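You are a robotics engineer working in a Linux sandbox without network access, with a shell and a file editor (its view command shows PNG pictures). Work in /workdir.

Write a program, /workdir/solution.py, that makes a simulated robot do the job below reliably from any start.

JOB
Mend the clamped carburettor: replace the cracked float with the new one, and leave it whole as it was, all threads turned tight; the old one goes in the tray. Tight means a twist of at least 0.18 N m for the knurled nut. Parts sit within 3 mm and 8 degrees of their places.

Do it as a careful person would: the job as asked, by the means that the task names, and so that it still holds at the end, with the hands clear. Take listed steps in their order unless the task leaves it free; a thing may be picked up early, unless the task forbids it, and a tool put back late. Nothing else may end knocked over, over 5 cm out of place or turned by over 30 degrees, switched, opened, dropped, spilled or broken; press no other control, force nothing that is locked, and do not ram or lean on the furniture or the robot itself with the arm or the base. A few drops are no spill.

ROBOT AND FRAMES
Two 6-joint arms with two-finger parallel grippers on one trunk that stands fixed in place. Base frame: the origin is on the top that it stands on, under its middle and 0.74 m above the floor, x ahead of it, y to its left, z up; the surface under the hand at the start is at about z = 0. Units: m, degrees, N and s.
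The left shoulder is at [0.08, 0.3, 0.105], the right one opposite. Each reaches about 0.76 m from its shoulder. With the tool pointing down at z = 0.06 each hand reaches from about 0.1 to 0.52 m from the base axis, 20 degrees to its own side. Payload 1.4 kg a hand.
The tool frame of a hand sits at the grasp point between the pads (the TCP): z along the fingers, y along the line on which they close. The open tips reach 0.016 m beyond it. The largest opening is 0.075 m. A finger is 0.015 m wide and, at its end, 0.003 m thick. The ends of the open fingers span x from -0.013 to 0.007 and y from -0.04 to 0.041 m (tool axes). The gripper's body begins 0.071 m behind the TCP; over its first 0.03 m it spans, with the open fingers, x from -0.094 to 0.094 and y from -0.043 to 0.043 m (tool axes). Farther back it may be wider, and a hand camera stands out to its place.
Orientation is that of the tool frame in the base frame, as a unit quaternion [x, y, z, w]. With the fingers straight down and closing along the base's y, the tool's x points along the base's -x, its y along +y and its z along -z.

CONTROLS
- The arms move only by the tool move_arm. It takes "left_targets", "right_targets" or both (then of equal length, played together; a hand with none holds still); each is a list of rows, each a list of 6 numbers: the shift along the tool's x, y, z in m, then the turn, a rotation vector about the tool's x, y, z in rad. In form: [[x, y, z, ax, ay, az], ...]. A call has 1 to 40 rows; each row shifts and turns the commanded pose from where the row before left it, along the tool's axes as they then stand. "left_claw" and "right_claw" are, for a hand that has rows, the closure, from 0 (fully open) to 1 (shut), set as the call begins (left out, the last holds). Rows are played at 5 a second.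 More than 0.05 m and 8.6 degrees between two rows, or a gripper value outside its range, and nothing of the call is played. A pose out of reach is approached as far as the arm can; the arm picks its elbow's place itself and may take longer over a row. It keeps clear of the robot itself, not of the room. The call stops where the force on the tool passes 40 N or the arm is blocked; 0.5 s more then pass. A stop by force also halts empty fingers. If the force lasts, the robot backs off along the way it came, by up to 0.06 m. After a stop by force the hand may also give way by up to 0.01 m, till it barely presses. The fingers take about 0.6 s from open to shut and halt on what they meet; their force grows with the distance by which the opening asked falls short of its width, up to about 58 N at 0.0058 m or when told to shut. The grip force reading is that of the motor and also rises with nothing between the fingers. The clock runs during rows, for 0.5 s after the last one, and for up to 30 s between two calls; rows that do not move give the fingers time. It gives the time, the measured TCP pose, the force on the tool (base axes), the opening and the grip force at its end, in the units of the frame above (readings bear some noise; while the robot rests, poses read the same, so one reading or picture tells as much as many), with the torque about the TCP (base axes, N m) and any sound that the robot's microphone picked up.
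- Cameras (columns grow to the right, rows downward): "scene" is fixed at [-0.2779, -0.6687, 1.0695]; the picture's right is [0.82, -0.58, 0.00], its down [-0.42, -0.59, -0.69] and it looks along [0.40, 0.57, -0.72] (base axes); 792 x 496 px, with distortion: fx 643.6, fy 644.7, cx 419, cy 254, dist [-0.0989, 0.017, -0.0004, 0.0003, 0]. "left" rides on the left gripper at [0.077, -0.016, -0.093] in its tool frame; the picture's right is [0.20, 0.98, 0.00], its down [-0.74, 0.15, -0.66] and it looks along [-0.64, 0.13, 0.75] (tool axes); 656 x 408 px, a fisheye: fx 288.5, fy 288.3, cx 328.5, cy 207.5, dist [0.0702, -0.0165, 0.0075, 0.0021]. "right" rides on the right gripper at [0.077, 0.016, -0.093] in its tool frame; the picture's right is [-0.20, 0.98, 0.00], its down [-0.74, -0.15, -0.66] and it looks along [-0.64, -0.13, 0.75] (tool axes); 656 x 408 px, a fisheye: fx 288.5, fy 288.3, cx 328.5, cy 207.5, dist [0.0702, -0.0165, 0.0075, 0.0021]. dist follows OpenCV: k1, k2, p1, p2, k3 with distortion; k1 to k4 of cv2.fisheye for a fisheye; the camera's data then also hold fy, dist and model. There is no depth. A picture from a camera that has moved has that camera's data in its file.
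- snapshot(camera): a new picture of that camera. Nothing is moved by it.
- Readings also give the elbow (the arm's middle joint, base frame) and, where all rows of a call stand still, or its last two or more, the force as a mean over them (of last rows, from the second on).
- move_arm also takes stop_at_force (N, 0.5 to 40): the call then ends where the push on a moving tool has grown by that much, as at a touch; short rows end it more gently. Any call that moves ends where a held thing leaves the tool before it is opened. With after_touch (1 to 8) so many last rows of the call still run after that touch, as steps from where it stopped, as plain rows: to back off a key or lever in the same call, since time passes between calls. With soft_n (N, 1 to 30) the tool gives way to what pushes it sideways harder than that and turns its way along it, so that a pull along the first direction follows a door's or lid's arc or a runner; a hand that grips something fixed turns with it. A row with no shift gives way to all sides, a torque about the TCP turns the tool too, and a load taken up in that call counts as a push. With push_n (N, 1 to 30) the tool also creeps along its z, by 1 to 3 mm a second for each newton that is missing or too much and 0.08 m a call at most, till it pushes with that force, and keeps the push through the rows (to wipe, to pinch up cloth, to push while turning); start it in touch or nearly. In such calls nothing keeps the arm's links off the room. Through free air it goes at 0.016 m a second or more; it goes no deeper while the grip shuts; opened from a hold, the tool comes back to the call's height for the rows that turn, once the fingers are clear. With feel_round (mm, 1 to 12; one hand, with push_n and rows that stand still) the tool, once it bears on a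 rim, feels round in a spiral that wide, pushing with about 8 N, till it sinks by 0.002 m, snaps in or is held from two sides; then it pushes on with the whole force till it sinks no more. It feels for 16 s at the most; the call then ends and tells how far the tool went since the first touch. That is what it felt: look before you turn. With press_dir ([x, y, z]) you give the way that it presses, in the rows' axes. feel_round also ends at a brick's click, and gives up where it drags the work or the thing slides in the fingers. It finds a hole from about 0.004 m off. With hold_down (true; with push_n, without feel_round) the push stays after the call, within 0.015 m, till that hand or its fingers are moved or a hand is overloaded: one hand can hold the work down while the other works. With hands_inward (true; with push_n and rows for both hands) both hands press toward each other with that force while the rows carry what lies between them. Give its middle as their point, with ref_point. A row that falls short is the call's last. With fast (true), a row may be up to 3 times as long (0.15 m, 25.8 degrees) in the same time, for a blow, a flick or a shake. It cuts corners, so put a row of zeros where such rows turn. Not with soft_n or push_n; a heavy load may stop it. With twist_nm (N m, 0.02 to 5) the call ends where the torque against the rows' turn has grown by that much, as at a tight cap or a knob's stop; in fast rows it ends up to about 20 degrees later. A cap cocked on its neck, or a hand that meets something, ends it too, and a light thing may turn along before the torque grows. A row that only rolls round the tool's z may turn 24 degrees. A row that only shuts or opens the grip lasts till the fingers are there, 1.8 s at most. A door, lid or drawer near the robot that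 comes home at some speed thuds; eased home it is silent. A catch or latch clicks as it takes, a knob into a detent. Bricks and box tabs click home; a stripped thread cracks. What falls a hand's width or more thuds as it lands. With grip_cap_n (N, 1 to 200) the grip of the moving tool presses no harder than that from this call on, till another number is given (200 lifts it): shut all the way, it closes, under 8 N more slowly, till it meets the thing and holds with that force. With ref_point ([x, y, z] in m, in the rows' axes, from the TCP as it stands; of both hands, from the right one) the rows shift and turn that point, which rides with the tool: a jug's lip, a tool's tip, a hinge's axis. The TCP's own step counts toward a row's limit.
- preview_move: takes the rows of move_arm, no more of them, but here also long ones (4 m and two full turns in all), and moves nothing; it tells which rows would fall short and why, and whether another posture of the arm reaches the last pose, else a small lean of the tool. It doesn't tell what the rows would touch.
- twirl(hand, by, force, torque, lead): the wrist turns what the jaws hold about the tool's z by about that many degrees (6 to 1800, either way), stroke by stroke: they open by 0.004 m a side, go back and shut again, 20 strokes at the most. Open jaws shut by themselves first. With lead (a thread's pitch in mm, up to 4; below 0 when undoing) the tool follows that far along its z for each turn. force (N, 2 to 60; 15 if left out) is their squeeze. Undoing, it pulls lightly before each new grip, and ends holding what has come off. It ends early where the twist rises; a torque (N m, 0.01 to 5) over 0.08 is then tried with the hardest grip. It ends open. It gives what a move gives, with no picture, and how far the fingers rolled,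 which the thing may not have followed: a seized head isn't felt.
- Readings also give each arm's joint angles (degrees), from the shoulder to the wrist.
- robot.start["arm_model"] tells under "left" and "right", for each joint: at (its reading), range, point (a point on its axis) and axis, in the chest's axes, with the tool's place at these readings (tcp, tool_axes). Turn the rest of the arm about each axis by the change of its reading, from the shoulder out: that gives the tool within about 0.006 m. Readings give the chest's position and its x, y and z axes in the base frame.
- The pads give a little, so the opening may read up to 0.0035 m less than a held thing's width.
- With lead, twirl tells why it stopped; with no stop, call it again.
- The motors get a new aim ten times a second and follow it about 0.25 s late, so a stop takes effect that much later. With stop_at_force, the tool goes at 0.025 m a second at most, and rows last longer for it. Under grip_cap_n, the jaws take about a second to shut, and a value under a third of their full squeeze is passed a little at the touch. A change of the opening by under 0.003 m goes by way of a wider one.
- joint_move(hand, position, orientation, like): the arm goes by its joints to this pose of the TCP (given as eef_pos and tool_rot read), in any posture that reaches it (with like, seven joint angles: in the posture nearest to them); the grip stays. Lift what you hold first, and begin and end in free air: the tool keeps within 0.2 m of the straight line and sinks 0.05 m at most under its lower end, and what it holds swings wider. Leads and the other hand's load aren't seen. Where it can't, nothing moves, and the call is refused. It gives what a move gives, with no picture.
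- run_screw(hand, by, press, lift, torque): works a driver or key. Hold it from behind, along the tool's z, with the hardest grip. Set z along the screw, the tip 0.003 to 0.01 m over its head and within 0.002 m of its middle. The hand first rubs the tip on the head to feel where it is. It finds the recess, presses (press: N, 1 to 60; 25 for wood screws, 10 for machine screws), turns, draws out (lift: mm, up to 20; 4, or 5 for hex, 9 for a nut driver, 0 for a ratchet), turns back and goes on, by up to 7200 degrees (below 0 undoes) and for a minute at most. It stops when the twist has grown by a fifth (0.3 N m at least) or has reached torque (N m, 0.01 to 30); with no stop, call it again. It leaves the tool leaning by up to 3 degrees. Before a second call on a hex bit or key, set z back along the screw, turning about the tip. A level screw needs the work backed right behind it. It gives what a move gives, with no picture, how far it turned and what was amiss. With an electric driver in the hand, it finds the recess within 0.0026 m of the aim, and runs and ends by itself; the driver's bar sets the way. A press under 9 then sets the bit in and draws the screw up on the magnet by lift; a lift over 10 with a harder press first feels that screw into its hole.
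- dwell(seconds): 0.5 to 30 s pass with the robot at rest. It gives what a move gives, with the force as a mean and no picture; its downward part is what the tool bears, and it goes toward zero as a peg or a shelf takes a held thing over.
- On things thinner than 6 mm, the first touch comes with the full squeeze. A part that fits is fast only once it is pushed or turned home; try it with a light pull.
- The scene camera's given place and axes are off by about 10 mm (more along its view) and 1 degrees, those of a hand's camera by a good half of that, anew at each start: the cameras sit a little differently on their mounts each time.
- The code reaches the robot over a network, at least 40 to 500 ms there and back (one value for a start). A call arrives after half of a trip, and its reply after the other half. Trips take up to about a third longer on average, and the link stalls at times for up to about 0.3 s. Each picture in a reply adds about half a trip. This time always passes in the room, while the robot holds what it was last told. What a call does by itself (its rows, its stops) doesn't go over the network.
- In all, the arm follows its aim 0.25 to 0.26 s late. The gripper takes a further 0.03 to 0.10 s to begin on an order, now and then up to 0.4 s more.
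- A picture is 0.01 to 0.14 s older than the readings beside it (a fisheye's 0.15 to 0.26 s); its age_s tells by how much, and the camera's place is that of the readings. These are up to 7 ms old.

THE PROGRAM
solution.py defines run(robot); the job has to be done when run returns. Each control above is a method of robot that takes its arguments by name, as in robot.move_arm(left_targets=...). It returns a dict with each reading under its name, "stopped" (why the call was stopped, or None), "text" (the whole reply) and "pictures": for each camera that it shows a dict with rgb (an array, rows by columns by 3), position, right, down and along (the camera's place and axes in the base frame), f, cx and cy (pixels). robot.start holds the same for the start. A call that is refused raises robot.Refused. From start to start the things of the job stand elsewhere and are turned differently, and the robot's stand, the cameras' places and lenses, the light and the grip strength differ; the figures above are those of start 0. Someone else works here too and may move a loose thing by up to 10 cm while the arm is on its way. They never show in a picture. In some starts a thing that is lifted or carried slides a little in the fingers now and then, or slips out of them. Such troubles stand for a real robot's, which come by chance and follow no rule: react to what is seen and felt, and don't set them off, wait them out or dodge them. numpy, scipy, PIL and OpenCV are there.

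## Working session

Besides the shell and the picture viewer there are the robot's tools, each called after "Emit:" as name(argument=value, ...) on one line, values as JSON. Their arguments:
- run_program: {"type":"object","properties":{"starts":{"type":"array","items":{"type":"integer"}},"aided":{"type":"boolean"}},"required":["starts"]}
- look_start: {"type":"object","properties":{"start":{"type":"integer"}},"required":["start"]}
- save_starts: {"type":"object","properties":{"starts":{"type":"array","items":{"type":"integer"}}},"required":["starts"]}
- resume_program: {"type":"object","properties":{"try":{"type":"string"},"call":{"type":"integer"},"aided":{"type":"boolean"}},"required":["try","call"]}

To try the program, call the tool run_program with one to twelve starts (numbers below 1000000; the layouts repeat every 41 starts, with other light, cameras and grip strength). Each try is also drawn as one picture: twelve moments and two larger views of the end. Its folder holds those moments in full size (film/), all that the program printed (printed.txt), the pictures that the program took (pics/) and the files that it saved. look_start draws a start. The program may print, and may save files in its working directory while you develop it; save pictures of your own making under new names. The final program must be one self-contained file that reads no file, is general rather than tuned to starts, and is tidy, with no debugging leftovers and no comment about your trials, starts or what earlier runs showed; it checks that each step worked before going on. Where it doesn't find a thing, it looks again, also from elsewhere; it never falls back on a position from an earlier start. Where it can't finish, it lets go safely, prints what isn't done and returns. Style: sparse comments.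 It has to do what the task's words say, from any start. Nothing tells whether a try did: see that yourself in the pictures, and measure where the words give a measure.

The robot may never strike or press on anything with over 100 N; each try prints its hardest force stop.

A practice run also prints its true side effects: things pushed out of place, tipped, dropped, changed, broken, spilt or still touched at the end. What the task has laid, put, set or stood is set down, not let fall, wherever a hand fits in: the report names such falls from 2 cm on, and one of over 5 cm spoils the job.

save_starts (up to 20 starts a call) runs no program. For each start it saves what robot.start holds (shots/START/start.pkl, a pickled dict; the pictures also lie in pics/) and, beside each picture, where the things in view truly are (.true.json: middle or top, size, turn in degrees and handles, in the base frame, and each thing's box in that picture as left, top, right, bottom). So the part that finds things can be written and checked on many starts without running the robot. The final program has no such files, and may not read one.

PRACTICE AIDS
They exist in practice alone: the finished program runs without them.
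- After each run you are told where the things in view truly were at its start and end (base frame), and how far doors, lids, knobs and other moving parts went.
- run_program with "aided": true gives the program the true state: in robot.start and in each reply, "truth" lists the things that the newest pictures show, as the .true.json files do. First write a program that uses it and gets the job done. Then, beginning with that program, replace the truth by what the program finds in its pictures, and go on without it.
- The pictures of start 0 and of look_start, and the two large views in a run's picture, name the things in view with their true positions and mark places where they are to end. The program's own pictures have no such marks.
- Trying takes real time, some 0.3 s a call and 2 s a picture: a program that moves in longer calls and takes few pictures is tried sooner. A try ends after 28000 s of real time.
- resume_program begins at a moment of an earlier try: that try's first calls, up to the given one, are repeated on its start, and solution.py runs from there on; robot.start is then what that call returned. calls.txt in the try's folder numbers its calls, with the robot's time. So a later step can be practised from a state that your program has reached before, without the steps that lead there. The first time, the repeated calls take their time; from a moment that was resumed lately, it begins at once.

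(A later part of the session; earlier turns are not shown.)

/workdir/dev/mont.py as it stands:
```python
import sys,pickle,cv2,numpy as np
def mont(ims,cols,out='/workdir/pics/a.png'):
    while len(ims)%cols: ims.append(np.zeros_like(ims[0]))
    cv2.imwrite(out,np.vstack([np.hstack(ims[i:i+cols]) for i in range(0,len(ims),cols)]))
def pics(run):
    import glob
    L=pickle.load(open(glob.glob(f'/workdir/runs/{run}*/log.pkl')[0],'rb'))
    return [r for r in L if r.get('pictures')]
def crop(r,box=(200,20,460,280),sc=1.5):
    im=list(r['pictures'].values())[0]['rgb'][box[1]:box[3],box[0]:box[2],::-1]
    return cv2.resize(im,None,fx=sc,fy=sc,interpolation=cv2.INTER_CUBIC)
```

```bash
cd /workdir; cat src/f_bench.py
```

```text
# ---------------------------------------------------------------- the bench

HIGH = 0.15
# An outline seen from close by lies a little inside the true one, so the part seems farther off than it is.
NEAR_SCALE = 0.993
CELL = 4 * MM
CELLS = grid((0.2, 0), (0.24, 0.6), CELL)
TURNS = np.radians([0, 30, -30, 60, -60, 90, -90])
# The mast between the arms leans backward: middle, radius and top of some drums that hold it.
MAST = [((0, 0), 0.054, 0.065), ((-0.005, 0), 0.04, 0.14), ((-0.035, 0), 0.05, 0.25), ((-0.07, 0), 0.05, 0.36)]
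# Far corners of two boxes round the carburettor's body and the jaws of its clamp.
CLAMPED = np.array([(30, 43, 68), (40, 19, 36)]) * MM
# Points on a finger, and on the gripper's body and camera, in the tool frame.
FINGER, WRIST = (np.vstack([np.linspace(a, b, 7) for a, b in lines]) * MM for lines in (
    (((-7, 3, 16), (-75, 18, -65)), ((7, 3, 16), (8, 25, -70))),
    (((-94, 0, -71), (-80, 60, -71)), ((8, 0, -80), (94, 0, -75)), ((94, 30, -75), (94, 30, -115)),
     ((-94, 0, -71), (-120, 0, -190)), ((-80, 0, -71), (0, 0, -71)))))


def hand(opening=OPEN):
    return np.vstack([points for side in (-1, 1) for points in (finger(FINGER, side, opening), finger(WRIST, side, 0))])


class Bench:
    """Where things are known or thought to be, and how to move among them."""

    def __init__(self, robot):
        self.robot = robot
        self.arms = [Arm(robot, side) for side in ('left', 'right')]
        self.parts = self.nut, self.cup, self.old, self.new = make_parts()
        self.mounted = [self.old, self.cup, self.nut]
        self.carb = self.leaflet = self.tray = None
        self.leaflet_score, self.tray_score, self.scene_error = 0.25, 0.4, np.zeros(2)
        self.taken, self.rough = [], np.zeros(len(CELLS), bool)

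    def gaps(self, P, ignore=()):
        """Least distance of some points from each of the things that stand about."""
        drums, gaps = list(MAST), []
        for arm in self.arms:
            drums += [(arm.chain.base + (0, side), 0.06, 0.01) for side in (-0.06, 0.06)]
            drums.append((arm.chain.base, 0.068, 0.13) if arm in ignore else (arm.chain.base, 0.1, 0.5))
        drums += [(p.place, p.radius, p.height) for p in self.parts if p.place is not None and p not in ignore]
        if self.tray is not None and 'tray' not in ignore:
            drums.append((self.tray[:2, 3], 0.07, 0.024))
        if self.carb is not None and 'carburettor' not in ignore:
            drums += [(self.carb[:2, 3], 0.075, 0.012), (self.carb[:2, 3], 0.028, 0.115)]
            gaps.append((np.abs(apply(inv(self.carb), P))[:, None] - CLAMPED).max(2).min())
        gaps += [np.maximum(np.linalg.norm(P[:, :2] - xy, axis=1) - radius, P[:, 2] - top).min()
                 for xy, radius, top in drums]
        return np.array(gaps + [self.off_leaflet(P).min() - 0.012])

    def off_leaflet(self, P):
        """How far each of some points lies outside the leaflet."""
        if self.leaflet is None:
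            return np.ones(len(P))
        x, y, z = apply(inv(self.leaflet), P).T
        return np.max([np.abs(x) - 0.21, (z - 0.008) / 2 - y * 0.866, -y, y - 0.19, z - 0.265], 0)

    def headroom(self, arm, T):
        return self.gaps(apply(T, hand()), [arm, 'carburettor']).min()

    def in_tray(self, xy):
        return self.tray is not None and (np.abs(apply(inv(self.tray), [*xy, 0])[:2]) < [0.042, 0.032]).all()

    def on_carb(self, xy):
        return dist(xy, self.carb[:3, 3]) < 0.03

    def by_carb(self, xy):
        return self.carb is not None and not self.on_carb(xy) and dist(xy, self.carb[:3, 3]) < 0.08

    def level(self, xy):
        """Height of what a part stands on at a place: the clamp's plate or the bench."""
        return PLATE_TOP * (np.abs(apply(inv(self.carb), [*xy[:2], 0])[:2]) < [0.06, 0.05]).all()

    def screened(self, eye, point):
        """Whether the carburettor stands between a camera and a point beside it."""
        P = apply(inv(self.carb), np.linspace(eye, point, 30))
        return self.by_carb(point) and ((np.hypot(P[:, 0], P[:, 1]) < 0.033) & (P[:, 2] < STUD_TOP)).any()

    def strain(self, arm, poses, part=None):
        """How much speaks against some tool poses at one place; under 4 is good."""
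        xy = poses[0][:2, 3]
        ignore = [arm, part] + ['tray'] * int(self.in_tray(xy)) + ['carburettor'] * self.on_carb(xy)
        gaps = np.min([self.gaps(apply(T, hand(part.opening if part else OPEN)), ignore) for T in poses], 0)
        snags = sum(dist(xy, T[:3, 3]) < 0.03 and swivel(T, poses[0]) < 17 * DEG for T in arm.snags)
        turn = abs(wrap(heading(poses[0]) - arm.chain.bearing(xy)))
        crowding = np.maximum(0.02 - gaps, 0).sum() / 0.006 + np.maximum(-gaps, 0).sum() / 0.002
        return turn / 2 + arm.lean(poses[-1]) / DEG + crowding + 4 * snags

    def stance(self, arm, xy, part=None):
        """Strain and heading of the best way for this arm to work at a place from straight above."""
        heights = (0.085, 0.138) if self.on_carb(xy) else (0.02, 0.055)
        return min((self.strain(arm, [down(xy, z, yaw) for z in heights], part), yaw)
                   for yaw in arm.chain.bearing(xy) + TURNS)

    def withdraw(self, arms):
        for arm in arms:
            if np.linalg.norm((arm.tool - self.home(arm))[:3, 3]) > 0.03:
                self.swing(arm, self.home(arm))

    def travel(self, arm, goal):
        self.withdraw(other for other in self.arms if other is not arm)
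        self.swing(arm, goal)

    def swing(self, arm, goal):
        if arm.astray:
            arm.glide(shifted(arm.tool, UP * max(0, min(0.03, HIGH - arm.tool[2, 3]))), free=False)
            arm.resume()
        for start in (arm.tool, backed(arm.tool, 0.05), shifted(arm.tool, (self.home(arm) - arm.tool)[:3, 3] / 4)):
            for route in self.routes(arm, start, goal):
                route = join([arm.tool, start], 0.01) + route
                if arm.reaches(route):
                    return arm.follow(route)
        arm.snags.append(goal)
        raise Blocked('the robot is in its own way')

    def routes(self, arm, start, goal):
        """Ways to rise, swing round the arm's base over everything but the leaflet, and come down; the best first."""
        chain, z = arm.chain, max(HIGH, goal[2, 3])
        if arm.load:
            z = max(z, STUD_TOP + 0.016 + apply(arm.grip, arm.load.solid)[:, 2].max())
        ends = np.array([(dist(T[:3, 3], chain.base), chain.bearing(T[:3, 3]),
                          wrap(heading(T) - chain.bearing(T[:3, 3]))) for T in (start, goal)])
        if dist(start[:3, 3], goal[:3, 3]) < 0.025 and abs(ends[1, 2] - ends[0, 2]) < 10 * DEG:
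            z = max(start[2, 3], goal[2, 3])
        options = []
        for tuck in [0.6] + [r for r in (0.32, 0.28, 0.24, 0.2, 0.16) if r < ends[:, 0].max()]:
            knots = [ends[0], *np.minimum(ends, [tuck, np.inf, np.inf]), ends[1]]
            polar = [ends[0]]
            for a, b in zip(knots, knots[1:]):
                rows = np.abs(b - a) / [0.03, 5.5 * DEG, 7 * DEG]
                polar += list(np.linspace(a, b, int(np.ceil(max(rows[0], rows[1] + rows[2]))) + 1)[1:])
            path = [down(chain.base + r * np.array([np.cos(b), np.sin(b)]), z, b + turn) for r, b, turn in polar]
            room = np.array([self.headroom(arm, T) for T in path])
            options.append((min(room.min() - min(room[0], room[-1], 0.025), -0.002) + tuck / 100, path))
        options.sort(key=lambda option: -option[0])
        return [join([start, path[0]], 0.02) + path[1:] + join([path[-1], goal], 0.02)
                for room, path in options if room > options[0][0] - 0.015]

    def home(self, arm):
        out = np.sign(arm.chain.base[1]) * 40 * DEG
        return down(arm.chain.base + 0.16 * np.array([np.cos(out), np.sin(out)]), HIGH, out)

    def overview(self, picture):
        """Note the leaflet, the tray and the carburettor's likely places in a picture of the scene camera."""
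        view = View(picture)
        view.T[:2, 3] += self.scene_error
        (score, T), = sweep(view, LEAFLET_PATTERN, grid((0.33, 0.15), (0.13, 0.3), 0.01),
                            np.arange(-126, -53, 4) * DEG, 1)
        dbg('leaflet', score, T[:2, 3], heading(T) / DEG)
        if score > self.leaflet_score:
            self.leaflet, self.leaflet_score = T, min(score, 0.6)
        self.cover_leaflet(view)
        plates = sweep(view, PLATE_PATTERN, grid(*BENCH, 0.008), np.arange(0, 180, 15) * DEG)
        (score, T), = sweep(view, TRAY_PATTERN, grid(*BENCH, 0.012), np.arange(0, 180, 20) * DEG, 1)
        dbg('tray', score, T[:2, 3], 'plates', [(round(s, 2), T[:2, 3]) for s, T in plates])
        if score > self.tray_score:
            self.tray, self.tray_score = T, score
        return view, plates

    def fresh_overview(self):
        self.withdraw(self.arms)
        return self.overview(self.robot.snapshot(camera='scene')['pictures']['scene'])

    def cover_leaflet(self, view):
        if self.leaflet is not None:
            view.cover(view.hidden, inv(view.T) @ self.leaflet @ pose(None, [0, 0.015, 0]), LEAFLET, 0)
        return view

    def cover_carb(self, view):
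        solids = [lathe((28, 0), (28, 66)), BODY, lathe((9, 66), (9, 108))]
        for solid in solids + [part.solid + UP * part.seat for part in self.mounted]:
            view.cover(view.hidden, inv(view.T) @ self.carb, solid, 0)
        return view

    def cover_fixtures(self, view):
        view.cover(view.hidden, inv(view.T) @ self.carb, box(116, 96, 0, 8), 0)
        return self.cover_leaflet(self.cover_carb(view))

    def vantage(self, arm, xy, back=0.03):
        """A pose from which the hand's camera has a good view round a place."""
        yaw = bearing = arm.chain.bearing(xy)
        if self.by_carb(xy):
            yaw += np.clip(wrap(np.arctan2(*(self.carb[:2, 3] - xy)[::-1]) - bearing), -80 * DEG, 80 * DEG)
        reach = np.clip(dist(xy, arm.chain.base) - back, 0.15, 0.32)
        for r in np.arange(reach, 0.149, -0.02):
            T = down(arm.chain.base + r * np.array([np.cos(bearing), np.sin(bearing)]), HIGH, yaw)
            if self.headroom(arm, T) > 0.02:
                break
        return T

    def nearest(self, xy):
        return min(self.arms, key=lambda arm: dist(xy, arm.chain.base))

    def lookouts(self, hints):
        """Bring a hand to one place after another to look from: over the hints first, then all over the bench."""
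        posts = [(self.nearest(xy), xy, 0.03) for xy in hints]
        posts += [(arm, arm.chain.base + radius * pointing(-np.sign(arm.chain.base[1]) * bearing * DEG)[:2], 0)
                  for radius, bearings in ((0.16, (-20, 25, 70)), (0.27, (-20, 25, 70)), (0.2, (-65, 100)))
                  for arm in self.arms for bearing in bearings]
        for arm, xy, back in posts:
            try:
                self.travel(arm, self.vantage(arm, xy, back))
            except Blocked:
                continue
            yield arm

    def fit_carb(self, view, guess, search=12):
        model, spread = carburettor_model(self.mounted), [0.01] * 3 + [3 * DEG] * 3
        first = Fit(view, model, inv(view.T) @ guess, spread, search)
        if first.count < 80 or first.shares[-1] < 0.4:
            return None
        # The plate alone leaves the tilt uncertain, and the top may then settle on wrong edges.
        fits = [Fit(view, model, nudge(first.T, np.radians([0, 0, 0, a, b, 0])), spread, reaches=(4, 3, 2, 2))
                for a, b in ((0, 0), (2, 0), (-2, 0), (0, 2), (0, -2))]
        fit = max([first] + fits, key=lambda fit: fit.count and fit.support + np.mean(fit.shares))
        dbg('carb fit', len(self.mounted), round(fit.support, 2), np.array(fit.shares), fit.count)
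        return fit if fit.support > 0.45 and fit.shares[-1] > 0.65 else None

    def seek_carb(self, view, centre, half):
        for score, T in sweep(view, PLATE_PATTERN, grid(centre, half, 0.006), np.arange(0, 180, 7.5) * DEG, 2):
            dbg('plate', score, T[:2, 3], heading(T) / DEG)
            fits = [self.fit_carb(view, rolled(T, turn), 20) for turn in (0, np.pi / 2) if score > 0.35]
            if any(fits):
                return best(filter(None, fits))

    def place_carb(self, near):
        """Put the carburettor where the arms' sightings of it ask for the least joint offsets."""
        arms = [arm for arm in self.arms if arm.sighting]
        x = least_squares(lambda x: np.concatenate([arm.offsets_for(upright(x[:2], 0, x[2])) for arm in arms]),
                          [*near[:2, 3], heading(near)], diff_step=1e-3, max_nfev=8).x
        self.carb = upright(x[:2], 0, x[2])
        for arm in arms:
            arm.offsets = arm.offsets_for(self.carb)
        dbg('carb', x[:2] * 1000, x[2] / DEG, *[arm.offsets / DEG for arm in arms])

    def find_carb(self, plates):
        for arm in self.lookouts(likeliest(plates, 0.45)):
            fit = self.seek_carb(self.cover_leaflet(arm.look()), arm.tool[:2, 3], 0.16)
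            if fit and dist(arm.tool[:3, 3], (fit.view.T @ fit.T)[:3, 3]) > 0.065:
                self.travel(arm, self.vantage(arm, (fit.view.T @ fit.T)[:2, 3]))
                fit = self.seek_carb(self.cover_leaflet(arm.look()), arm.tool[:2, 3], 0.16)
            if fit:
                break
        else:
            raise GiveUp('the carburettor is nowhere to be seen')
        for other in self.arms:
            other.sighting = None
        arm.register(fit.T)
        self.place_carb(fit.view.T @ fit.T)

    def survey(self):
        """Find the carburettor, correct the scene camera by it, and find the other things."""
        pictures = [self.robot.start['pictures']['scene']]
        plates = self.overview(pictures[0])[1]
        self.withdraw(self.arms)
        pictures.append(self.robot.snapshot(camera='scene')['pictures']['scene'])
        plates += self.overview(pictures[1])[1]
        self.find_carb(plates)
        for xy in likeliest(plates, 0.6)[:1]:
            if dist(xy, self.carb[:3, 3]) < 0.06:
                self.scene_error += self.carb[:2, 3] - xy
        self.leaflet_score, self.tray_score = 0.25, 0.4
        self.seek(self.new, [self.overview(picture)[0] for picture in pictures])

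    def sight(self, arm):
        """Look at the carburettor, and correct the arm's offsets by it."""
        view, known = arm.look(), arm.sighting is not None
        if arm.load:
            self.check_grip(arm, view)
        fit = known and self.fit_carb(view, self.carb) or self.seek_carb(view, self.carb[:2, 3], 0.12)
        if not fit:
            self.find_carb(self.fresh_overview()[1])
            raise Setback('the carburettor was not where it had been')
        T = min((rolled(fit.T, turn) for turn in (0, np.pi)),
                key=lambda T: abs(wrap(heading(view.T @ T) - heading(self.carb))))
        seen = view.T @ T
        dbg('sight', arm.side, 'off by', (apply(seen, UP * STUD_TOP) - apply(self.carb, UP * STUD_TOP)) * 1000)
        shift = dist(apply(seen, UP * STUD_TOP), self.carb[:2, 3]) + 0.1 * abs(wrap(heading(seen) - heading(self.carb)))
        moved = shift > (0.025 if known else 0.075)
        for other in self.arms if moved else ():
            other.sighting = None
        arm.register(T)
        if moved or not known:
            self.place_carb(seen)
        arm.offsets = arm.offsets_for(self.carb)
        view.T = arm.tool @ arm.camera
        dbg('offsets', arm.offsets / DEG)
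        dbg_held(self, arm)
        if moved:
            raise Setback('the carburettor has been moved')
        return view

    def gauge(self, view, part):
        """Measure how far a part stands over its seat; False if it is not seen on the carburettor."""
        seat = inv(view.T) @ shifted(self.carb, UP * part.seat)
        spread = [part.play, part.play, 2 * MM, 0.1 * DEG, 0.1 * DEG, 1e-4]
        fit = best(Fit(view, part.silhouette, seat @ pose(None, UP * lift * MM), spread, reaches=(3, 2, 2))
                   for lift in (0, 2, 4, 6, 8))
        dbg('gauge', part.name, fit.support, fit.count, (inv(seat) @ fit.T)[:3, 3] * 1000, part.merit(fit))
        if fit.support > 0.5:
            part.lift = (inv(seat) @ fit.T)[2, 3]
        return fit.support > 0.5

    def check_grip(self, arm, view):
        """Measure how the load sits in the fingers, where it may have slid, and mask it in the view."""
        part, spread = arm.load, [4 * MM, 0.5 * MM, 4 * MM, 0.3 * DEG, DEG, 1e-4]
        fits = [Fit(view, part.model, inv(arm.camera) @ shifted(arm.grip, UP * slide * MM), spread, 9)
                for slide in (0, 6, 12, 18)]
        fit = fits[0] if fits[0].support > best(fits).support - 0.1 else best(fits)
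        dbg('grip', part.name, np.array([f.support for f in fits]), (arm.camera @ fit.T)[:3, 3] * 1000, difference(arm.grip, arm.camera @ fit.T) * 1000)
        if fit.support > 0.35:
            arm.grip = arm.camera @ farther(fit.T, NEAR_SCALE)
        view.cover(view.hidden, inv(arm.camera) @ arm.grip, part.solid, 3)

    def spot(self, view, part, around, half, expected=None):
        """True pose of a loose part near a place, or None; a fit that bears out an earlier finding counts for more."""
        others = [p for p in self.parts if p is not part and p.place is not None and not p.fallen
                  and abs(p.finish[0] - part.finish[0]) < 10]
        floor = UP * (0 if expected is None else 0.7 * np.clip(part.footing(expected) - self.level(around), -0.025, 0.025))
        view.T = shifted(view.T, -floor)
        close = expected is not None and np.linalg.norm(part.centre(expected) - view.T[:3, 3]) < 8.5 * part.radius
        if part.fallen and close:
            view = view.halved()
        if part.fallen:
            view.mark_plate(inv(view.T) @ shifted(self.carb, -floor))
            stride = min(half / 2, 0.028)
            places = np.array([[*xy, self.level(xy)] for xy in grid(around, half - stride / 2, stride)])
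            candidates = part.strays(view, places[self.off_leaflet(places) > -stride], stride)
        else:
            candidates = part.candidates(view, grid(around, half, 0.002))
        if expected is not None and all(dist(centre, around) > 0.012 for _, centre in candidates):
            candidates.append((0.5, part.centre(expected) - floor))
        found = [(part.bar - part.leniency, None)]
        for score, centre in candidates:
            if any(dist(centre, p.place) < p.radius + part.radius / 2 for p in others):
                continue
            duds = sum(dist(centre, xy) < 0.02 for xy in part.duds)
            prior, level = 0.2 * (score - 0.6) - 0.08 * duds, self.level(centre)
            fits = [(prior, fit) for fit in part.fits(view, centre, level)]
            if part.fallen and self.gaps(centre[None] * [1, 1, 0], [part, *self.arms]).min() < part.radius + 0.01:
                fits += [(prior - 0.1, fit) for fit in part.loose_fits(view, [centre])]
            for bonus, fit in fits:
                T = view.T @ fit.T
                P = apply(T, part.solid)
                dbg('spot', part.name, round(score, 2), bonus, np.array(fit.shares), fit.count, part.centre(T) * 1000, T[:3, 2], part.merit(fit))
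                if expected is not None and dist(part.centre(T), around) < 0.025:
                    alike = T[:3, 2] @ expected[:3, 2]
                    bonus += (0.12 + 0.14 * duds) * ((abs(alike) if part.blind or part.reversible else alike) > 0.9)
                afloat = abs(P[:, 2].min() - level)
                if afloat < 0.03 and self.off_leaflet(P).min() > -0.025:
                    found.append((part.merit(fit) + bonus - 6 * max(afloat - 0.01 + 0.6 * level, 0), T))
        T = max(found, key=lambda f: f[0])[1]
        dbg('spotted', part.name, max(f[0] for f in found), T is not None and part.centre(T) * 1000)
        if T is not None:
            return shifted(part.posed(part.centre(T), part.top(view, T)) if part.fallen else T, floor)

    def perched(self, view, part):
        """True pose of a part that has fallen on top of the carburettor, or None."""
        xy, found = self.carb[:2, 3], [(0.53, None)]
        starts = [T for _, T in sweep(view, part.pattern, grid(xy, 0.024, 0.002), count=1, floor=part.seat + 3 * MM)]
        for fit in part.loose_fits(view, [part.centre(T) for T in starts + [upright(xy, part.seat + 3 * MM)]]):
            T = view.T @ fit.T
            dbg('perched', part.name, np.array(fit.shares), fit.count, (part.centre(T) - [*xy, 0]) * 1000, T[:3, 2], part.merit(fit))
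            if self.on_carb(part.centre(T)) and -0.012 < part.footing(T) - part.seat < 0.028:
                found.append((part.merit(fit), T))
        T = max(found, key=lambda f: f[0])[1]
        return T if T is None else part.posed(part.centre(T), part.top(view, T))

    def scan(self, arm, part, around, half, expected=None):
        view, found = arm.look(), None
        if part.fallen and dist(arm.tool[:3, 3], self.carb[:3, 3]) < 0.06 and arm.tool[2, 3] > 0.11:
            found = self.perched(view, part)
        if found is None:
            if half > 0.05 or self.by_carb(around):
                (self.cover_carb if part.fallen else self.cover_fixtures)(view)
            found = self.spot(view, part, around, half, expected)
        return found

    def seek(self, part, scenes=()):
        """Find a part that is not where it was, or whose place is not yet known."""
        hints, part.place = [] if part.place is None else [part.place], None
        if part.fallen:
            hints += [apply(self.carb, [x, 0, 0])[:2] for x in (-0.05, 0.05)]
        likely = [found for scene in scenes or self.fresh_overview()[:1]
                  for found in sweep(self.cover_fixtures(scene), part.pattern, grid(*BENCH, 0.003), count=2)]
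        dbg('hints', [(round(s, 2), T[:2, 3]) for s, T in likely])
        for part.leniency in (0, 0.07):
            for arm in self.lookouts(likeliest(likely, 0.55) + hints):
                found = self.scan(arm, part, arm.tool[:2, 3], 0.18)
                if found is not None:
                    part.place = part.centre(found)[:2]
                    return
            part.duds, part.fallen = part.duds[:-2], True
        raise GiveUp(f'the {part.name} is nowhere to be seen')

    def find_tray(self, arm):
        """Look for the tray from where the hand is; the view if it shows."""
        view = self.cover_fixtures(arm.look())
        if arm.load:
            self.check_grip(arm, view)
        (score, T), = sweep(view, TRAY_PATTERN, grid(arm.tool[:2, 3], 0.15, 0.006), np.arange(0, 180, 9) * DEG, 1)
        spread = [0.02, 0.02, 0.01, DEG, DEG, 10 * DEG]
        guesses = [T @ upright((0, 0), z, turn) for z in (0, -0.008, 0.008) for turn in (0, np.pi / 2)]
        guesses += [] if self.tray is None else [self.tray]
        fit = best(Fit(view, tray_model, inv(view.T) @ guess, spread, 18, (8, 6, 4, 3, 2)) for guess in guesses)
        found = view.T @ fit.T
        dbg('tray', score, fit.support, fit.count, found[:3, 3] * 1000)
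        if score > 0.35 and fit.support > 0.45:
            self.tray, self.tray_score = upright(found[:2, 3], found[2, 3], heading(found)), 1
            return view

    def seek_tray(self):
        self.tray, self.tray_score = None, 0.4
        self.fresh_overview()
        for arm in self.lookouts([] if self.tray is None else [self.tray[:2, 3]]):
            if self.find_tray(arm):
                return
        raise GiveUp('the tray is nowhere to be seen')

    def note_clutter(self, view):
        """Note where the bench below the camera shows sharp edges."""
        cells = np.flatnonzero(np.linalg.norm(CELLS - view.T[:2, 3], axis=1) < 0.22)
        uv = view.pixels(inv(view.T), np.pad(CELLS[cells], ((0, 0), (0, 1))))
        self.rough[cells[view.shows(uv)]] = view.roughness(uv)[view.shows(uv)] > 30

    def clutter(self, spots, radius):
        """How cluttered the bench looks round some places, from 0 to 1."""
        count = (np.linalg.norm(spots[:, None] - CELLS[self.rough], axis=2) < radius).sum(1)
        return np.clip(count * CELL ** 2 / (np.pi * radius ** 2) / 0.05 - 0.2, 0, 1)

    def free_spot(self, part, arms, tilts=()):
        """A clear place on the bench, near the carburettor, where these arms can work, or the first can tilt its hand."""
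        spots = grid((0.2, 0), (0.1, 0.44), 0.02)
        reach = np.array([np.linalg.norm(spots - arm.chain.base, axis=1) for arm in arms])
        room = np.array([self.gaps(np.array([[*xy, 0.0]]), [part, *arms]).min() for xy in spots]) - part.radius
        cost = np.linalg.norm(spots - self.carb[:2, 3], axis=1) / 0.1 + np.maximum(0.06 - room, 0) / 0.01
        cost += (np.maximum(reach - 0.34, 0) + np.maximum(0.17 - reach, 0)).sum(0) / (0.005 if tilts else 0.03)
        cost += np.maximum(spots[:, 0] - 0.26, 0) / 0.04 + 12 * self.clutter(spots, part.radius + 0.018)
        for xy in self.taken:
            cost += 10 * (np.linalg.norm(spots - xy, axis=1) < 0.05)
        for side in (-0.12, -0.05, 0.05, 0.12) if tilts else ():
            cost += 5 * self.clutter(spots + unit(spots - arms[0].chain.base)[:, ::-1] * [side, -side], 0.055)

        def strain(arm, xy):
            if not tilts:
                return self.stance(arm, xy, part)[0]
            return sum(self.strain(arm, [down(xy, 0.02, arm.chain.bearing(xy) + np.pi / 2, tilt)], part) for tilt in tilts)

        ranked = cost.argsort()[:60 if tilts else 8]
        return spots[min(ranked, key=lambda i: cost[i] + sum(strain(arm, spots[i]) for arm in arms))]
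```

```bash
cd /workdir; cat src/g_job.py
```

```text
# ---------------------------------------------------------------- handling

SQUEEZE = 40
TILT = 38 * DEG
SQUARE = 12 * DEG


def quarters(pitch):
    """By how many quarter turns a load of this pitch is off upright once a tilting hand has laid it down."""
    return np.sign(pitch) * np.ceil(max(abs(pitch) - TILT - 24 * DEG, 0) / (np.pi / 2))


def grasp_pose(part, where, yaw, tilt):
    """Tool pose with the pads well over the middle of a part, and the fingertips clear of its floor."""
    T = down((0, 0), 0, yaw, tilt)
    T = backed(shifted(T, part.centre(where)), 5 * MM)
    floor = part.footing(where)
    lowest = max(floor + 3 * MM, GASKET + 7 * MM if floor > GASKET / 2 else -1)
    return shifted(T, UP * max(0, lowest - apply(T, TIP_CORNERS)[:, 2].min()))


def clear_of(part, where, goal, gap):
    """A grasp pose drawn back till the fingertips are a gap away from the part."""
    return backed(goal, TIP + gap - apply(inv(goal) @ where, part.solid)[:, 2].min())


class Handler(Bench):
    """Taking parts up and setting them down."""

    def holding(self, arm, xy, z, yaw):
        """Tool pose that holds the load upright, with its underside at a place."""
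        return upright(xy, z, yaw) @ inv(arm.grip)

    def resting(self, arm, xy, yaw, floor=None):
        """Tool pose that lays the load on a floor or the bench, as near to upright as the hand can tilt it."""
        floor = arm.floor if floor is None else floor
        T = down((0, 0), 0, yaw, np.clip(arm.pitch - quarters(arm.pitch) * np.pi / 2, -TILT, TILT))
        lowest = apply(T, np.vstack([apply(arm.grip, arm.load.solid), TIP_CORNERS]))[:, 2].min()
        return shifted(T, [*(xy - arm.load.centre(T @ arm.grip)[:2]), floor - lowest])

    def carb_stance(self, arm):
        return self.stance(arm, self.carb[:2, 3])

    def carb_arms(self):
        """The arms that can work on the carburettor, the nearer one first; only that one can turn all the way round."""
        near = self.nearest(self.carb[:2, 3])
        return [near] + [arm for arm in self.arms if arm is not near and self.carb_stance(arm)[0] < 1.5]

    def table_arms(self, xy, part=None, slack=0):
        """The arms that can work at a place on the bench, the better one first."""
        strains = {arm: self.stance(arm, xy, part)[0] + 100 * arm.barred(xy) for arm in self.arms}
        ranked = sorted(self.arms, key=lambda arm: strains[arm] + 10 * dist(xy, arm.chain.base))
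        return [arm for arm in ranked if strains[arm] <= max(1.5, strains[ranked[0]]) + slack]

    def inspect(self, arm, part, yaw):
        """Look from above at the part on top of the carburettor; if it is not there, it has fallen."""
        xy = self.carb[:2, 3]
        for turn in (0, -np.sign(wrap(yaw - arm.chain.bearing(xy)) or 1) * 40 * DEG):
            self.travel(arm, down(xy, HIGH, yaw + turn))
            if self.gauge(self.sight(arm), part):
                return self.travel(arm, down(xy, HIGH, yaw)) if turn else None
        self.mounted.pop().lose(xy)
        raise Setback(f'the {part.name} is not seen on the carburettor')

    def close_on(self, arm, part, where, goal):
        dbg('grasp', part.name, 'miss', (arm.tool - goal)[:3, 3] * 1000, arm.force)
        if arm.tool[2, 3] - goal[2, 3] > 10 * MM or not arm.shut(part.girth(inv(goal) @ where), SQUEEZE):
            arm.snags.append(goal)
            arm.release()
            arm.glide(clear_of(part, where, goal, 0.019), 0.012, free=False)
            raise Setback(f'the fingers missed the {part.name}')
        arm.hold(part, where)

    def grasp(self, arm, part, where, goal):
        """Come down over a part that lies at a true pose, and close on it."""
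        above, near = clear_of(part, where, goal, 4 * MM), backed(goal, 8 * MM)
        arm.follow(line(arm.tool, above, 0.012) + line(above, near, 6 * MM), opening=part.opening)
        dbg('near', part.name, 'miss', (arm.tool - near)[:3, 3] * 1000)
        arm.follow(line(near, shifted(goal, 0.5 * np.clip((near - arm.tool)[:3, 3], -5 * MM, 5 * MM)), 4 * MM))
        if arm.tool[2, 3] < goal[2, 3] - 3 * MM:
            arm.glide(goal, 2 * MM)
        self.close_on(arm, part, where, goal)

    def take_off(self, arm, part):
        yaw = self.carb_stance(arm)[1]
        self.inspect(arm, part, yaw)
        xy = self.carb[:2, 3]
        where = upright(xy, part.seat + part.lift)
        self.grasp(arm, part, where, grasp_pose(part, where, yaw, 0))
        self.mounted.pop()
        arm.glide(self.holding(arm, xy, STUD_TOP + 0.014, yaw), 5 * MM)
        self.sight(arm)

    def plan_grasp(self, arm, part, where):
        """The best grasp across a part's round side; by its ends only where it lies with no room for that."""
        axis, options = where[:3, 2], []
        yaws = arm.chain.bearing(part.place) + np.arange(-105, 106, 15) * DEG
        if abs(axis[2]) < 0.95:
            ways = 4 if abs(axis[2]) < 0.3 and part is not self.cup else 2
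            yaws = np.arctan2(axis[1], axis[0]) + np.arange(ways) * 2 * np.pi / ways
        for yaw, tilt, aside in product(yaws, (0, -20 * DEG, 20 * DEG, -TILT, TILT), (0, -8 * MM, 8 * MM)):
            goal = grasp_pose(part, where, yaw, tilt) @ pose(None, [0, aside, 0])
            cost = 5 * (abs(leaning(axis, yaw) + tilt) > SQUARE) + 3 * abs(tilt) / TILT + abs(aside) / (4 * MM)
            cost += 1.5 * (swivel(goal, arm.tool) > 10 * DEG) + 14 * endwise(inv(goal) @ where)
            cost += 10 * self.screened((backed(goal, 0.045) @ arm.camera)[:3, 3], part.centre(where))
            strain = self.strain(arm, [goal, backed(goal, 0.04)], part)
            if strain < 24:
                options.append((cost + strain, goal))
        for _, goal in sorted(options, key=lambda option: option[0])[:30]:
            above = clear_of(part, where, goal, 0.025)
            if arm.reaches(self.routes(arm, arm.tool, above)[0] + line(above, goal, 0.02)):
                return goal
        arm.bars.append(part.place)
        if min(other.barred(part.place) for other in self.arms) > 1:
            raise GiveUp(f'the {part.name} lies where no hand can get at it')
        raise Setback(f'the {arm.side} hand cannot get at the {part.name}')

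    def pick(self, arm, part):
        if arm.sighting is None:
            self.travel(arm, self.vantage(arm, self.carb[:2, 3]))
            self.sight(arm)
        self.travel(arm, self.vantage(arm, part.place, 0))
        where = self.scan(arm, part, part.place, 0.13)
        if where is None:
            before = part.place
            self.seek(part)
            if dist(before, part.place) < 0.025:
                arm.bars.append(part.place)
            raise Setback(f'the {part.name} was not seen where it had been')
        part.place = part.centre(where)[:2]
        if arm not in self.table_arms(part.place, part, 3):
            raise Setback(f'the {part.name} is out of the {arm.side} hand\'s reach')
        goal = self.plan_grasp(arm, part, where)
        for _ in range(3):
            dbg('plan', part.name, heading(goal) / DEG, leaning(-goal[:3, 2], heading(goal)) / -DEG, where[:3, 2])
            self.travel(arm, clear_of(part, where, goal, 0.025))
            where = self.scan(arm, part, part.place, 0.03, where)
            if where is None:
                part.duds.append(part.place)
                raise Setback(f'the {part.name} has been moved')
            part.place, before = part.centre(where)[:2], goal
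            goal = self.plan_grasp(arm, part, where)
            if swivel(before, goal) < 18 * DEG:
                self.grasp(arm, part, where, goal)
                part.fallen = where[2, 2] < 0.95 or abs(arm.pitch) > SQUARE
                if self.on_carb(goal[:3, 3]):
                    arm.glide(shifted(arm.tool, UP * max(HIGH - arm.tool[2, 3], 0.01)), 5 * MM)
                elif self.by_carb(goal[:3, 3]):
                    arm.glide(shifted(backed(arm.tool, 0.03), UP * 0.02), 5 * MM)
                else:
                    arm.floor = 0.6 * part.footing(where)
                return
        raise Setback(f'it is not clear how the {part.name} lies')

    def lower(self, arm, goal):
        """Lower the load till it stands; False if something holds it up well above the goal."""
        poses = line(arm.tool, shifted(goal, UP * 0.012), 0.015)
        for depth in (-9 * MM, -16 * MM, -23 * MM):
            arm.follow(poses + line(poses[-1] if poses else arm.tool, shifted(goal, UP * depth), 3 * MM), free=False)
            height, poses = arm.tool[2, 3] - goal[2, 3], []
            dbg('lower', depth, 'height', height * 1000, arm.force)
            if height - depth > (3 * MM if arm.force[2] > 3 else 7 * MM):
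                break
        landed = height < 0.015 and not arm.short
        if landed and quarters(arm.pitch):
            # A slack grip lets a load that stands on its edge settle flat.
            arm.play([arm.command] * 3, opening=0, grip_cap_n=4)
            dbg('settled', (arm.tool[2, 3] - goal[2, 3]) * 1000, arm.force, arm.width)
        arm.relax()
        return landed

    def regrip(self, arm, yaw):
        """Let go of the load and take it from the other side; the open fingers keep it from rolling away."""
        part, lean, tilt = arm.load, quarters(arm.pitch) * np.pi / 2, -leaning(-arm.tool[:3, 2], yaw)
        swing = pointing(yaw) * part.radius * np.sin(lean - leaning(arm.carried[:3, 2], yaw))
        where = part.posed(part.centre(arm.carried) + swing, pointing(yaw, lean))
        arm.release(part.opening)
        part.lose(part.centre(where))
        path = [grasp_pose(part, where, yaw, t) for t in np.linspace(tilt, -np.sign(lean) * TILT, 16)]
        arm.follow([shifted(T, UP * 4 * MM) for T in path], free=False)
        seen = self.spot(arm.look(), part, part.place, 0.03, where)
        dbg('regrip', part.name, lean / DEG, seen is not None and ((part.centre(seen) - part.centre(where)) * 1000, seen[:3, 2] @ where[:3, 2]), (arm.tool - path[-1])[:3, 3] * 1000, arm.force)
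        if seen is not None and np.linalg.norm(part.centre(seen) - part.centre(where)) < 0.04:
            where = part.posed(part.centre(seen), (where if abs(seen[:3, 2] @ where[:3, 2]) > 0.7 else seen)[:3, 2])
        goal = grasp_pose(part, where, yaw, -np.sign(lean) * TILT)
        arm.glide(goal, 2 * MM, free=False)
        self.close_on(arm, part, where, goal)
        arm.glide(shifted(arm.tool, UP * 0.025))
        self.check_grip(arm, arm.look())

    def park(self, arm, arms):
        """Set the load down within reach of these arms; where it is held askew, tip it upright by quarter turns."""
        part, tipped = arm.load, abs(arm.pitch) > SQUARE
        wishes = (part, [arm], (-TILT, TILT)) if tipped else (part, arms)
        xy = self.free_spot(*wishes)
        for _ in range(4):
            self.travel(arm, down(xy, HIGH, arm.chain.bearing(xy) if tipped else self.stance(arm, xy, part)[1]))
            view = self.cover_fixtures(arm.look())
            self.check_grip(arm, view)
            self.note_clutter(view)
            xy = self.free_spot(*wishes)
            dbg('park', part.name, xy, 'pitch', arm.pitch / DEG)
            if dist(xy, arm.tool[:3, 3]) < 0.035:
                break
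        if tipped:
            yaw = arm.chain.bearing(xy) + np.pi / 2
            self.travel(arm, shifted(self.resting(arm, xy, yaw), UP * 0.06))
        else:
            yaw = self.stance(arm, xy, part)[1]
            if dist(xy, arm.tool[:3, 3]) > 0.035:
                self.travel(arm, down(xy, HIGH, yaw))
        for last in (False, False, False, True):
            if not self.lower(arm, self.resting(arm, xy, yaw)):
                self.taken.append(xy)
                raise Setback(f'something lies where the {part.name} was to stand')
            if last or not quarters(arm.pitch):
                break
            self.regrip(arm, yaw)
            arm.glide(shifted(self.resting(arm, xy, yaw), UP * 0.025))
        part.place = part.centre(arm.carried)[:2]
        arm.release()
        if tipped:
            arm.glide(backed(arm.tool, 0.045), 0.01, free=False)

    def obtain(self, part, arms):
        """Get a part square into the hand of one of these arms, by way of the bench if need be."""
        for _ in range(14):
            arm = next((arm for arm in self.arms if arm.load is part), None)
            if arm in arms and not part.fallen:
                return arm
            if arm:
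                self.park(arm, [arm, arms[0]])
                continue
            if part.place is None and part not in self.mounted:
                self.seek(part)
            able = self.carb_arms() if part in self.mounted else self.table_arms(part.place, part)
            arm = next((arm for arm in able if arm in arms), able[0])
            (self.take_off if part in self.mounted else self.pick)(arm, part)
        raise GiveUp(f'the {part.name} cannot be got hold of')

    def align(self, arm, z, yaw):
        """Bring the load over the stud from a little higher up; gives the point that was aimed at."""
        xy = self.carb[:2, 3]
        aim = xy.copy()
        for again in (True, True, False):
            high = self.holding(arm, aim, z + 8 * MM, yaw)
            arm.follow(line(arm.tool, high, 4 * MM) + line(high, self.holding(arm, aim, z, yaw), 2.7 * MM))
            miss = arm.carried[:2, 3] - xy
            dbg('align', miss * 1000, (arm.carried[2, 3] - z) * 1000)
            if np.linalg.norm(miss) < 1.1 * MM or not again:
                return aim
            aim -= 0.3 * miss

    def circle(self, arm, z, yaw):
        """Feel for the hole in a spiral, bearing lightly on the stud."""
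        turns = np.linspace(0, 1, 25)[1:]
        ring = (1 + 3.5 * turns) * MM * np.exp(6j * np.pi * turns)
        points = self.carb[:2, 3] + np.r_[np.c_[ring.real, ring.imag], np.zeros((2, 2))]
        arm.follow([self.holding(arm, xy, z, yaw) for xy in points], free=False)

    def put_on(self, part, entry):
        """Slide a part down over the stud; entry is its height where its hole meets the stud's top."""
        arm = self.obtain(part, self.carb_arms())
        xy, yaw = self.carb[:2, 3], self.carb_stance(arm)[1]
        self.travel(arm, self.holding(arm, xy, STUD_TOP + 0.014, yaw))
        self.sight(arm)
        if entry < STUD_TOP - 0.01:
            arm.glide(self.holding(arm, xy, entry + 0.02, yaw))
            self.sight(arm)
        aim = self.align(arm, entry + 5 * MM, yaw)
        arm.glide(self.holding(arm, aim, entry - 9 * MM, yaw), 2.5 * MM, free=False)
        dbg('entry', (arm.carried[:3, 3] - [*xy, 0]) * 1000, arm.force)
        if arm.carried[2, 3] > entry - 4.5 * MM:
            self.circle(arm, entry - 9 * MM, yaw)
            dbg('circled', (arm.carried[:3, 3] - [*xy, 0]) * 1000, arm.force)
        if arm.carried[2, 3] < entry - 4.5 * MM:
            arm.glide(self.holding(arm, xy, part.seat - 6 * MM, yaw), 4 * MM, free=False)
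        dbg('seat', (arm.carried[:3, 3] - [*xy, 0]) * 1000, arm.force)
        if arm.carried[2, 3] > part.seat + 4 * MM:
            raise Setback(f'the {part.name} does not go down over the stud')
        arm.relax()
        arm.release()
        part.lift = 0.0
        self.mounted.append(part)
```

```bash
cd /workdir; sed -n 1,242p src/h_job.py | tail -75; sed -n 1,20p dev/p7.py; grep -n -E '^\[(1[0-9][0-9]) ' runs/050_start112/dbg.txt | grep -v -E 'merit|REPLY' | sed -n 1,60p | cut -c1-200
```

```text
    def nearest_hand(self):
        return min(self.carb_arms(), key=lambda arm: dist(self.carb[:3, 3], arm.tool[:3, 3]))

    def fit_float(self):
        self.fit(self.new, STUD_TOP)

    def fit_cup(self):
        self.fit(self.cup, STUD_TOP - 0.0325)

    def screw_on(self):
        nut, arm = self.nut, self.carb_arms()[0]
        if nut not in self.mounted:
            self.start_nut(self.obtain(nut, [arm]))
        self.reach_nut(arm, STROKE / 2)
        before = nut.lift
        self.run_down(arm)
        self.reach_nut(arm, 40 * DEG)
        if nut.lift > 1.5 * MM:
            if nut.lift > before - ADVANCE:
                self.free_nut(arm)
            raise Setback('the nut has not run down')
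        self.tighten(arm)

    def check(self):
        """Look once more at the nut, and take the hands away."""
        arm = self.nearest_hand()
        for turn in TURNS[:3]:
            self.travel(arm, down(self.carb[:2, 3], HIGH, self.carb_stance(arm)[1] + turn))
            if self.gauge(self.sight(arm), self.nut) and self.nut.lift < 2.5 * MM:
                return self.withdraw(self.arms)
        raise GiveUp('the nut does not look seated')

    def take_stock(self):
        """Open the fingers where they are shut on no load. What slipped out near the carburettor may lie on it."""
        for arm in self.arms:
            part, arm.dropped = arm.dropped, None
            if part and dist(part.place, self.carb[:3, 3]) < 0.1:
                part.lose(self.carb[:3, 3])
            if arm.closed and not arm.load:
                arm.release()

    def abandon(self):
        """Set down what is held, and take the hands away."""
        for arm in self.arms:
            if arm.load:
                self.park(arm, [arm])
        self.withdraw(self.arms)


STEPS = [('find the carburettor', Job.survey), ('unscrew the nut', Job.unscrew), ('lift off the cup', Job.lift_cup),
         ('put the cracked float in the tray', Job.scrap), ('fit the new float', Job.fit_float),
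         ('fit the cup', Job.fit_cup), ('screw the nut tight', Job.screw_on), ('check the work', Job.check)]


def attempt(job, step):
    for _ in range(14):
        try:
            job.take_stock()
            return step(job)
        except (Setback, job.robot.Refused, ValueError, cv2.error) as setback:
            print(f'Trying again: {setback}.')
    raise GiveUp('too many tries went wrong')


def run(robot):
    job = Job(robot)
    for done, (_, step) in enumerate(STEPS):
        try:
            attempt(job, step)
        except GiveUp as reason:
            print(f'Stopped: {reason}. Not done: ' + '; '.join(name for name, _ in STEPS[done:]) + '.')
            with suppress(GiveUp):
                attempt(job, Job.abandon)
            return
    print('Done.')
import core; core.dbg=lambda *a:None
from core import *
import sys
L={e['n']:e for e in pickle.load(open(f'/workdir/runs/{sys.argv[1]}/log.pkl','rb')) if e['kind']=='hand'}
ims=[]
for n in sys.argv[2:]:
    e=L[int(n)]; v=view_of(e); im=cv2.resize(draw(v,[],1),(492,306)); cv2.putText(im,n,(5,20),0,.6,(0,0,255),2); ims.append(im)
    print(n,'carb',e['carb'][:2,3]*1000,round(heading(e['carb'])/DEG),'tool',e['tool'][:3,3]*1000)
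cv2.imwrite('/tmp/m.png',np.hstack(ims))
2021:[101 456]   truth new[274, 69, 0] float[162, 93, 66] knurl[232, 242, 0] tray[182, -131, 0]
2023:[101 456] spot nut 0.98 0.075 [0.86 0.81] 175 [219.45 237.94   8.21] [ 0.   -0.01  1.  ] 0.782
2025:[101 456] spotted nut 0.977 [219.45 237.94   8.21]
2026:[103 460] near nut miss [ 1.95 -0.9   1.45]
2027:[104 461] grasp nut miss [ 0.32 -1.19 -0.31] [0.3 0.3 0.2]
2028:[105 463] shut 0.025 0.025
2029:[110 478] #### DROP nut
2030:[113 483]   truth new[274, 69, 0] float[162, 93, 66] knurl[177, 136, 10] tray[182, -131, 0]
2032:[113 483] perched nut [0.46 0.58] 164 [ -1.27  -1.12 112.71] [ 0.38 -0.36  0.85] -0.61
2035:[113 483] perched nut [0.53 0.58] 172 [ -5.77  -0.63 116.47] [ 0.15 -0.49  0.86] -0.584
2038:[113 483] perched nut [0.42 0.58] 152 [  3.02  -4.65 105.58] [ 0.48 -0.34  0.81] -0.637
2041:[113 483] perched nut [0.4  0.49] 166 [  5.23   2.14 102.4 ] [0.5  0.35 0.79] -0.609
2044:[113 483] perched nut [0.39 0.5 ] 181 [ -6.35   0.66 117.11] [ 0.1  -0.38  0.92] -0.66
2047:[113 483] perched nut [0.43] 75 [  4.06  -0.62 105.77] [0.6  0.8  0.05] -0.659
2050:[113 483] perched nut [0.4  0.42] 158 [ 7.37  1.28 98.86] [-0.32 -0.52  0.79] -0.654
2052:[113 483] perched nut [0.38 0.61] 169 [  3.94   3.85 104.55] [0.45 0.56 0.7 ] -0.598
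2055:[113 483] spot nut 0.56 -0.008 [0.55 0.92] 127 [162.32 136.5   14.6 ] [-0.  0.  1.] 0.679
2058:[113 483] spot nut 0.56 -0.008 [0.57 0.11 0.92] 155 [162.39 136.53  16.38] [ 0. -0. -1.] 0.545
2061:[113 483] spot nut 0.56 -0.008 [0.52] 54 [158.03 138.    32.23] [ 1.   -0.03 -0.  ] 0.504
2064:[113 483] spot nut 0.56 -0.008 [0.55] 49 [161.28 136.36  20.15] [-1.   -0.07  0.  ] 0.54
2067:[113 483] spot nut 0.56 -0.008 [0.59] 54 [162.35 137.28  14.58] [-0.85  0.52  0.02] 0.53
2070:[113 483] spot nut 0.56 -0.008 [0.51] 53 [162.58 137.03  13.66] [ 0.91 -0.41 -0.01] 0.508
2073:[113 483] spot nut 0.56 -0.008 [0.64] 55 [161.17 138.43  26.93] [ 0.56 -0.83 -0.02] 0.542
2076:[113 483] spot nut 0.56 -0.008 [0.55] 53 [163.8  136.34  16.43] [ 0.86  0.51 -0.  ] 0.537
2079:[113 483] spot nut 0.56 -0.008 [0.57] 49 [160.57 135.55  19.69] [-0.91 -0.41  0.01] 0.517
2082:[113 483] spot nut 0.56 -0.008 [0.52] 56 [161.53 137.81  27.01] [-0.58  0.81  0.02] 0.453
2085:[113 483] spot nut 0.56 -0.008 [0.61] 51 [164.66 135.68  11.15] [ 0.59  0.81 -0.01] 0.508
2088:[113 483] spot nut 0.56 -0.008 [0.63] 51 [166.45 137.11   8.82] [-0.61 -0.79  0.01] 0.556
2091:[113 483] spot nut 0.56 -0.008 [0.6] 53 [163.3  137.04  16.67] [-0.15  0.99  0.01] 0.504
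2094:[113 483] spot nut 0.56 -0.008 [0.51] 51 [164.53 135.25  11.9 ] [ 0.04 -1.   -0.  ] 0.389
2097:[113 483] spot nut 0.56 -0.108 [0.94 0.9 ] 125 [164.83 136.32  10.62] [-0.23 -0.    0.97] 0.82
2100:[113 483] spot nut 0.56 -0.108 [0.89 0.89] 126 [164.37 135.44  12.47] [-0.23  0.16  0.96] 0.808
2103:[113 483] spot nut 0.56 -0.108 [0.93 0.94] 126 [164.64 136.47  12.36] [-0.27 -0.01  0.96] 0.828
2106:[113 483] spot nut 0.56 -0.108 [0.96 0.89] 125 [164.79 135.44  11.9 ] [-0.27  0.15  0.95] 0.827
2109:[113 483] spot nut 0.56 -0.108 [0.77 0.96] 127 [165.17 137.01  13.93] [-0.4  -0.08  0.92] 0.785
2112:[113 483] spot nut 0.56 -0.108 [0.91 0.9 ] 125 [164.29 135.76  11.22] [-0.17  0.1   0.98] 0.811
2115:[113 483] spot nut 0.56 -0.108 [0.94 0.11 0.93] 153 [164.27 136.34  13.1 ] [ 0.24  0.01 -0.97] 0.671
2118:[113 483] spot nut 0.56 -0.108 [0.93 0.86] 125 [164.97 135.28  10.57] [-0.25  0.17  0.95] 0.808
2121:[113 483] spot nut 0.32 -0.057 [0.41 0.37] 119 [194.48 129.5   11.64] [ 0. -0.  1.] 0.152
2124:[113 483] spot nut 0.32 -0.057 [0.41 0.08 0.27] 145 [193.84 129.55  15.42] [-0.  0. -1.] 0.087
2127:[113 483] spot nut 0.32 -0.057 [0.54] 48 [198.08 133.31  10.09] [-0.32 -0.95  0.  ] 0.238
2130:[113 483] spot nut 0.32 -0.057 [0.58] 48 [197.96 133.09   9.95] [ 0.33  0.95 -0.  ] 0.265
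2133:[113 483] spot nut 0.32 -0.057 [0.53] 57 [182.07 135.88  43.93] [-0.29 -0.96 -0.01] 0.268
2136:[113 483] spot nut 0.32 -0.057 [0.58] 48 [197.98 133.23  10.02] [0.3  0.95 0.  ] 0.268
2139:[113 483] spot nut 0.32 -0.057 [0.34] 56 [184.86 131.72  35.71] [-0.81 -0.59  0.01] 0.061
2142:[113 483] spot nut 0.32 -0.057 [0.22] 55 [184.08 131.86  34.38] [ 0.39 -0.92 -0.  ] -0.045
2145:[113 483] spot nut 0.32 -0.057 [0.24] 54 [188.9  129.01  31.64] [0.88 0.48 0.  ] -0.056
2148:[113 483] spot nut 0.32 -0.057 [0.24] 50 [194.72 129.37  15.05] [-0.54  0.84 -0.  ] -0.022
2151:[113 483] spot nut 0.32 -0.057 [0.51 0.31] 99 [196.84 128.7   14.36] [-0.94  0.35 -0.01] 0.108
2154:[113 483] spot nut 0.32 -0.057 [0.53 0.29] 99 [197.04 128.72  13.96] [-0.95  0.3  -0.01] 0.112
2157:[113 483] spot nut 0.32 -0.057 [0.5  0.28 0.23] 115 [196.9  128.97  11.75] [ 0.97 -0.25  0.  ] 0.072
2160:[113 483] spot nut 0.32 -0.057 [0.51 0.06 0.23] 117 [196.1  129.07  13.21] [ 0.94 -0.35  0.  ] 0.063
2163:[113 483] spot nut 0.32 -0.157 [0.58] 48 [198.12 133.43   9.82] [0.26 0.96 0.11] 0.265
2166:[113 483] spot nut 0.32 -0.157 [0.6] 47 [199.39 134.06   7.57] [-0.28 -0.96 -0.03] 0.261
2169:[113 483] spot nut 0.32 -0.157 [0.42 0.38] 106 [194.87 129.42  14.28] [ 0.52 -0.2   0.83] 0.166
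2172:[113 483] spot nut 0.32 -0.157 [0.45 0.4 ] 106 [194.87 129.39  14.32] [ 0.52 -0.19  0.83] 0.18
2175:[113 483] spot nut 0.32 -0.157 [0.44 0.33] 126 [185.15 131.06  31.45] [ 0.22 -0.11  0.97] 0.169
2178:[113 483] spot nut 0.32 -0.157 [0.4  0.41] 118 [193.48 129.98  13.36] [ 0.12 -0.09  0.99] 0.164
2181:[113 483] spot nut 0.32 -0.157 [0.41 0.37] 117 [193.64 129.94  13.06] [ 0.11 -0.09  0.99] 0.157
2184:[113 483] spot nut 0.32 -0.157 [0.35 0.38] 120 [195.58 130.18  13.98] [-0.43 -0.03  0.9 ] 0.11
```

```bash
cd /workdir/dev; timeout 100 python p7.py 050_start112 113 117 120 124 127 131
```

```text
113 carb [152.11  95.49] 74 tool [153.1   92.73 149.46]
117 carb [152.11  95.49] 74 tool [171.34 167.9   57.87]
120 carb [152.11  95.49] 74 tool [165.77 131.06 150.63]
124 carb [152.11  95.49] 74 tool [169.57 168.4   67.56]
127 carb [152.11  95.49] 74 tool [165.75 136.16 149.31]
131 carb [152.11  95.49] 74 tool [169.87 168.93  70.23]
```

```bash
cd /workdir/dev; cat core.py; sed -i 's/cv2.imwrite(.\/tmp\/m.png.,np.hstack(ims))/ims+=[ims[0]*0]*(-len(ims)%3); cv2.imwrite("\/tmp\/m.png",np.vstack([np.hstack(ims[i:i+3]) for i in range(0,len(ims),3)]))/' p7.py; timeout 100 python p7.py 050_start112 113 117 120 124 17 44 >/dev/null
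```

```text
import glob as _g
for _f in sorted(_g.glob('/workdir/src/[a-z]_*.py')): exec(compile(open(_f).read(),_f,'exec'))
import pickle, json
np.set_printoptions(precision=2,suppress=True,linewidth=170)
def dbg(*a): print(*a)
def read(r,h): return pose(Rotation.from_quat(r[h+'_tool_rot']).as_matrix(),r[h+'_eef_pos'])
def draw(v,items,sc=2,gamma=.8):
    im=cv2.resize((255*(v.rgb[:,:,::-1]/255.)**gamma).astype(np.uint8),None,fx=sc,fy=sc,interpolation=cv2.INTER_CUBIC)
    for uv,col in items:
        for u in uv: cv2.circle(im,tuple(np.round((u+.5)*sc-.5).astype(int)),1,col,-1)
    return im
def fitpts(f): return np.vstack([f.view.pixels(f.T,e[0]) for e in f.visible()])
def around(im,uv,sc,half):
    c=((uv.min(0)+uv.max(0))/2*sc).astype(int); im=cv2.copyMakeBorder(im,half,half,half,half,0)
    c=np.clip(c,0,[im.shape[1]-2*half,im.shape[0]-2*half])
    return im[c[1]:c[1]+2*half,c[0]:c[0]+2*half].copy()
from mont import mont, pics, crop
def dbg_view(*a): pass
dbg_follow=dbg_held=dbg_view
def load(run):
    out=[]
    for f in sorted(_g.glob(f'/workdir/runs/{run}*/log.pkl')):
        for e in pickle.load(open(f,'rb')):
            if 'picture' in e: e['run']=f.split('/')[-2]; out.append(e)
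    return out
def view_of(e):
    v=View(dict(e['picture'],rgb=cv2.imdecode(e['picture']['rgb'],1)))
    if e['kind']=='hand': v.T=e['tool']@e['camera']; cover_fingers(v,inv(e['camera']),e['width'])
    return v
```

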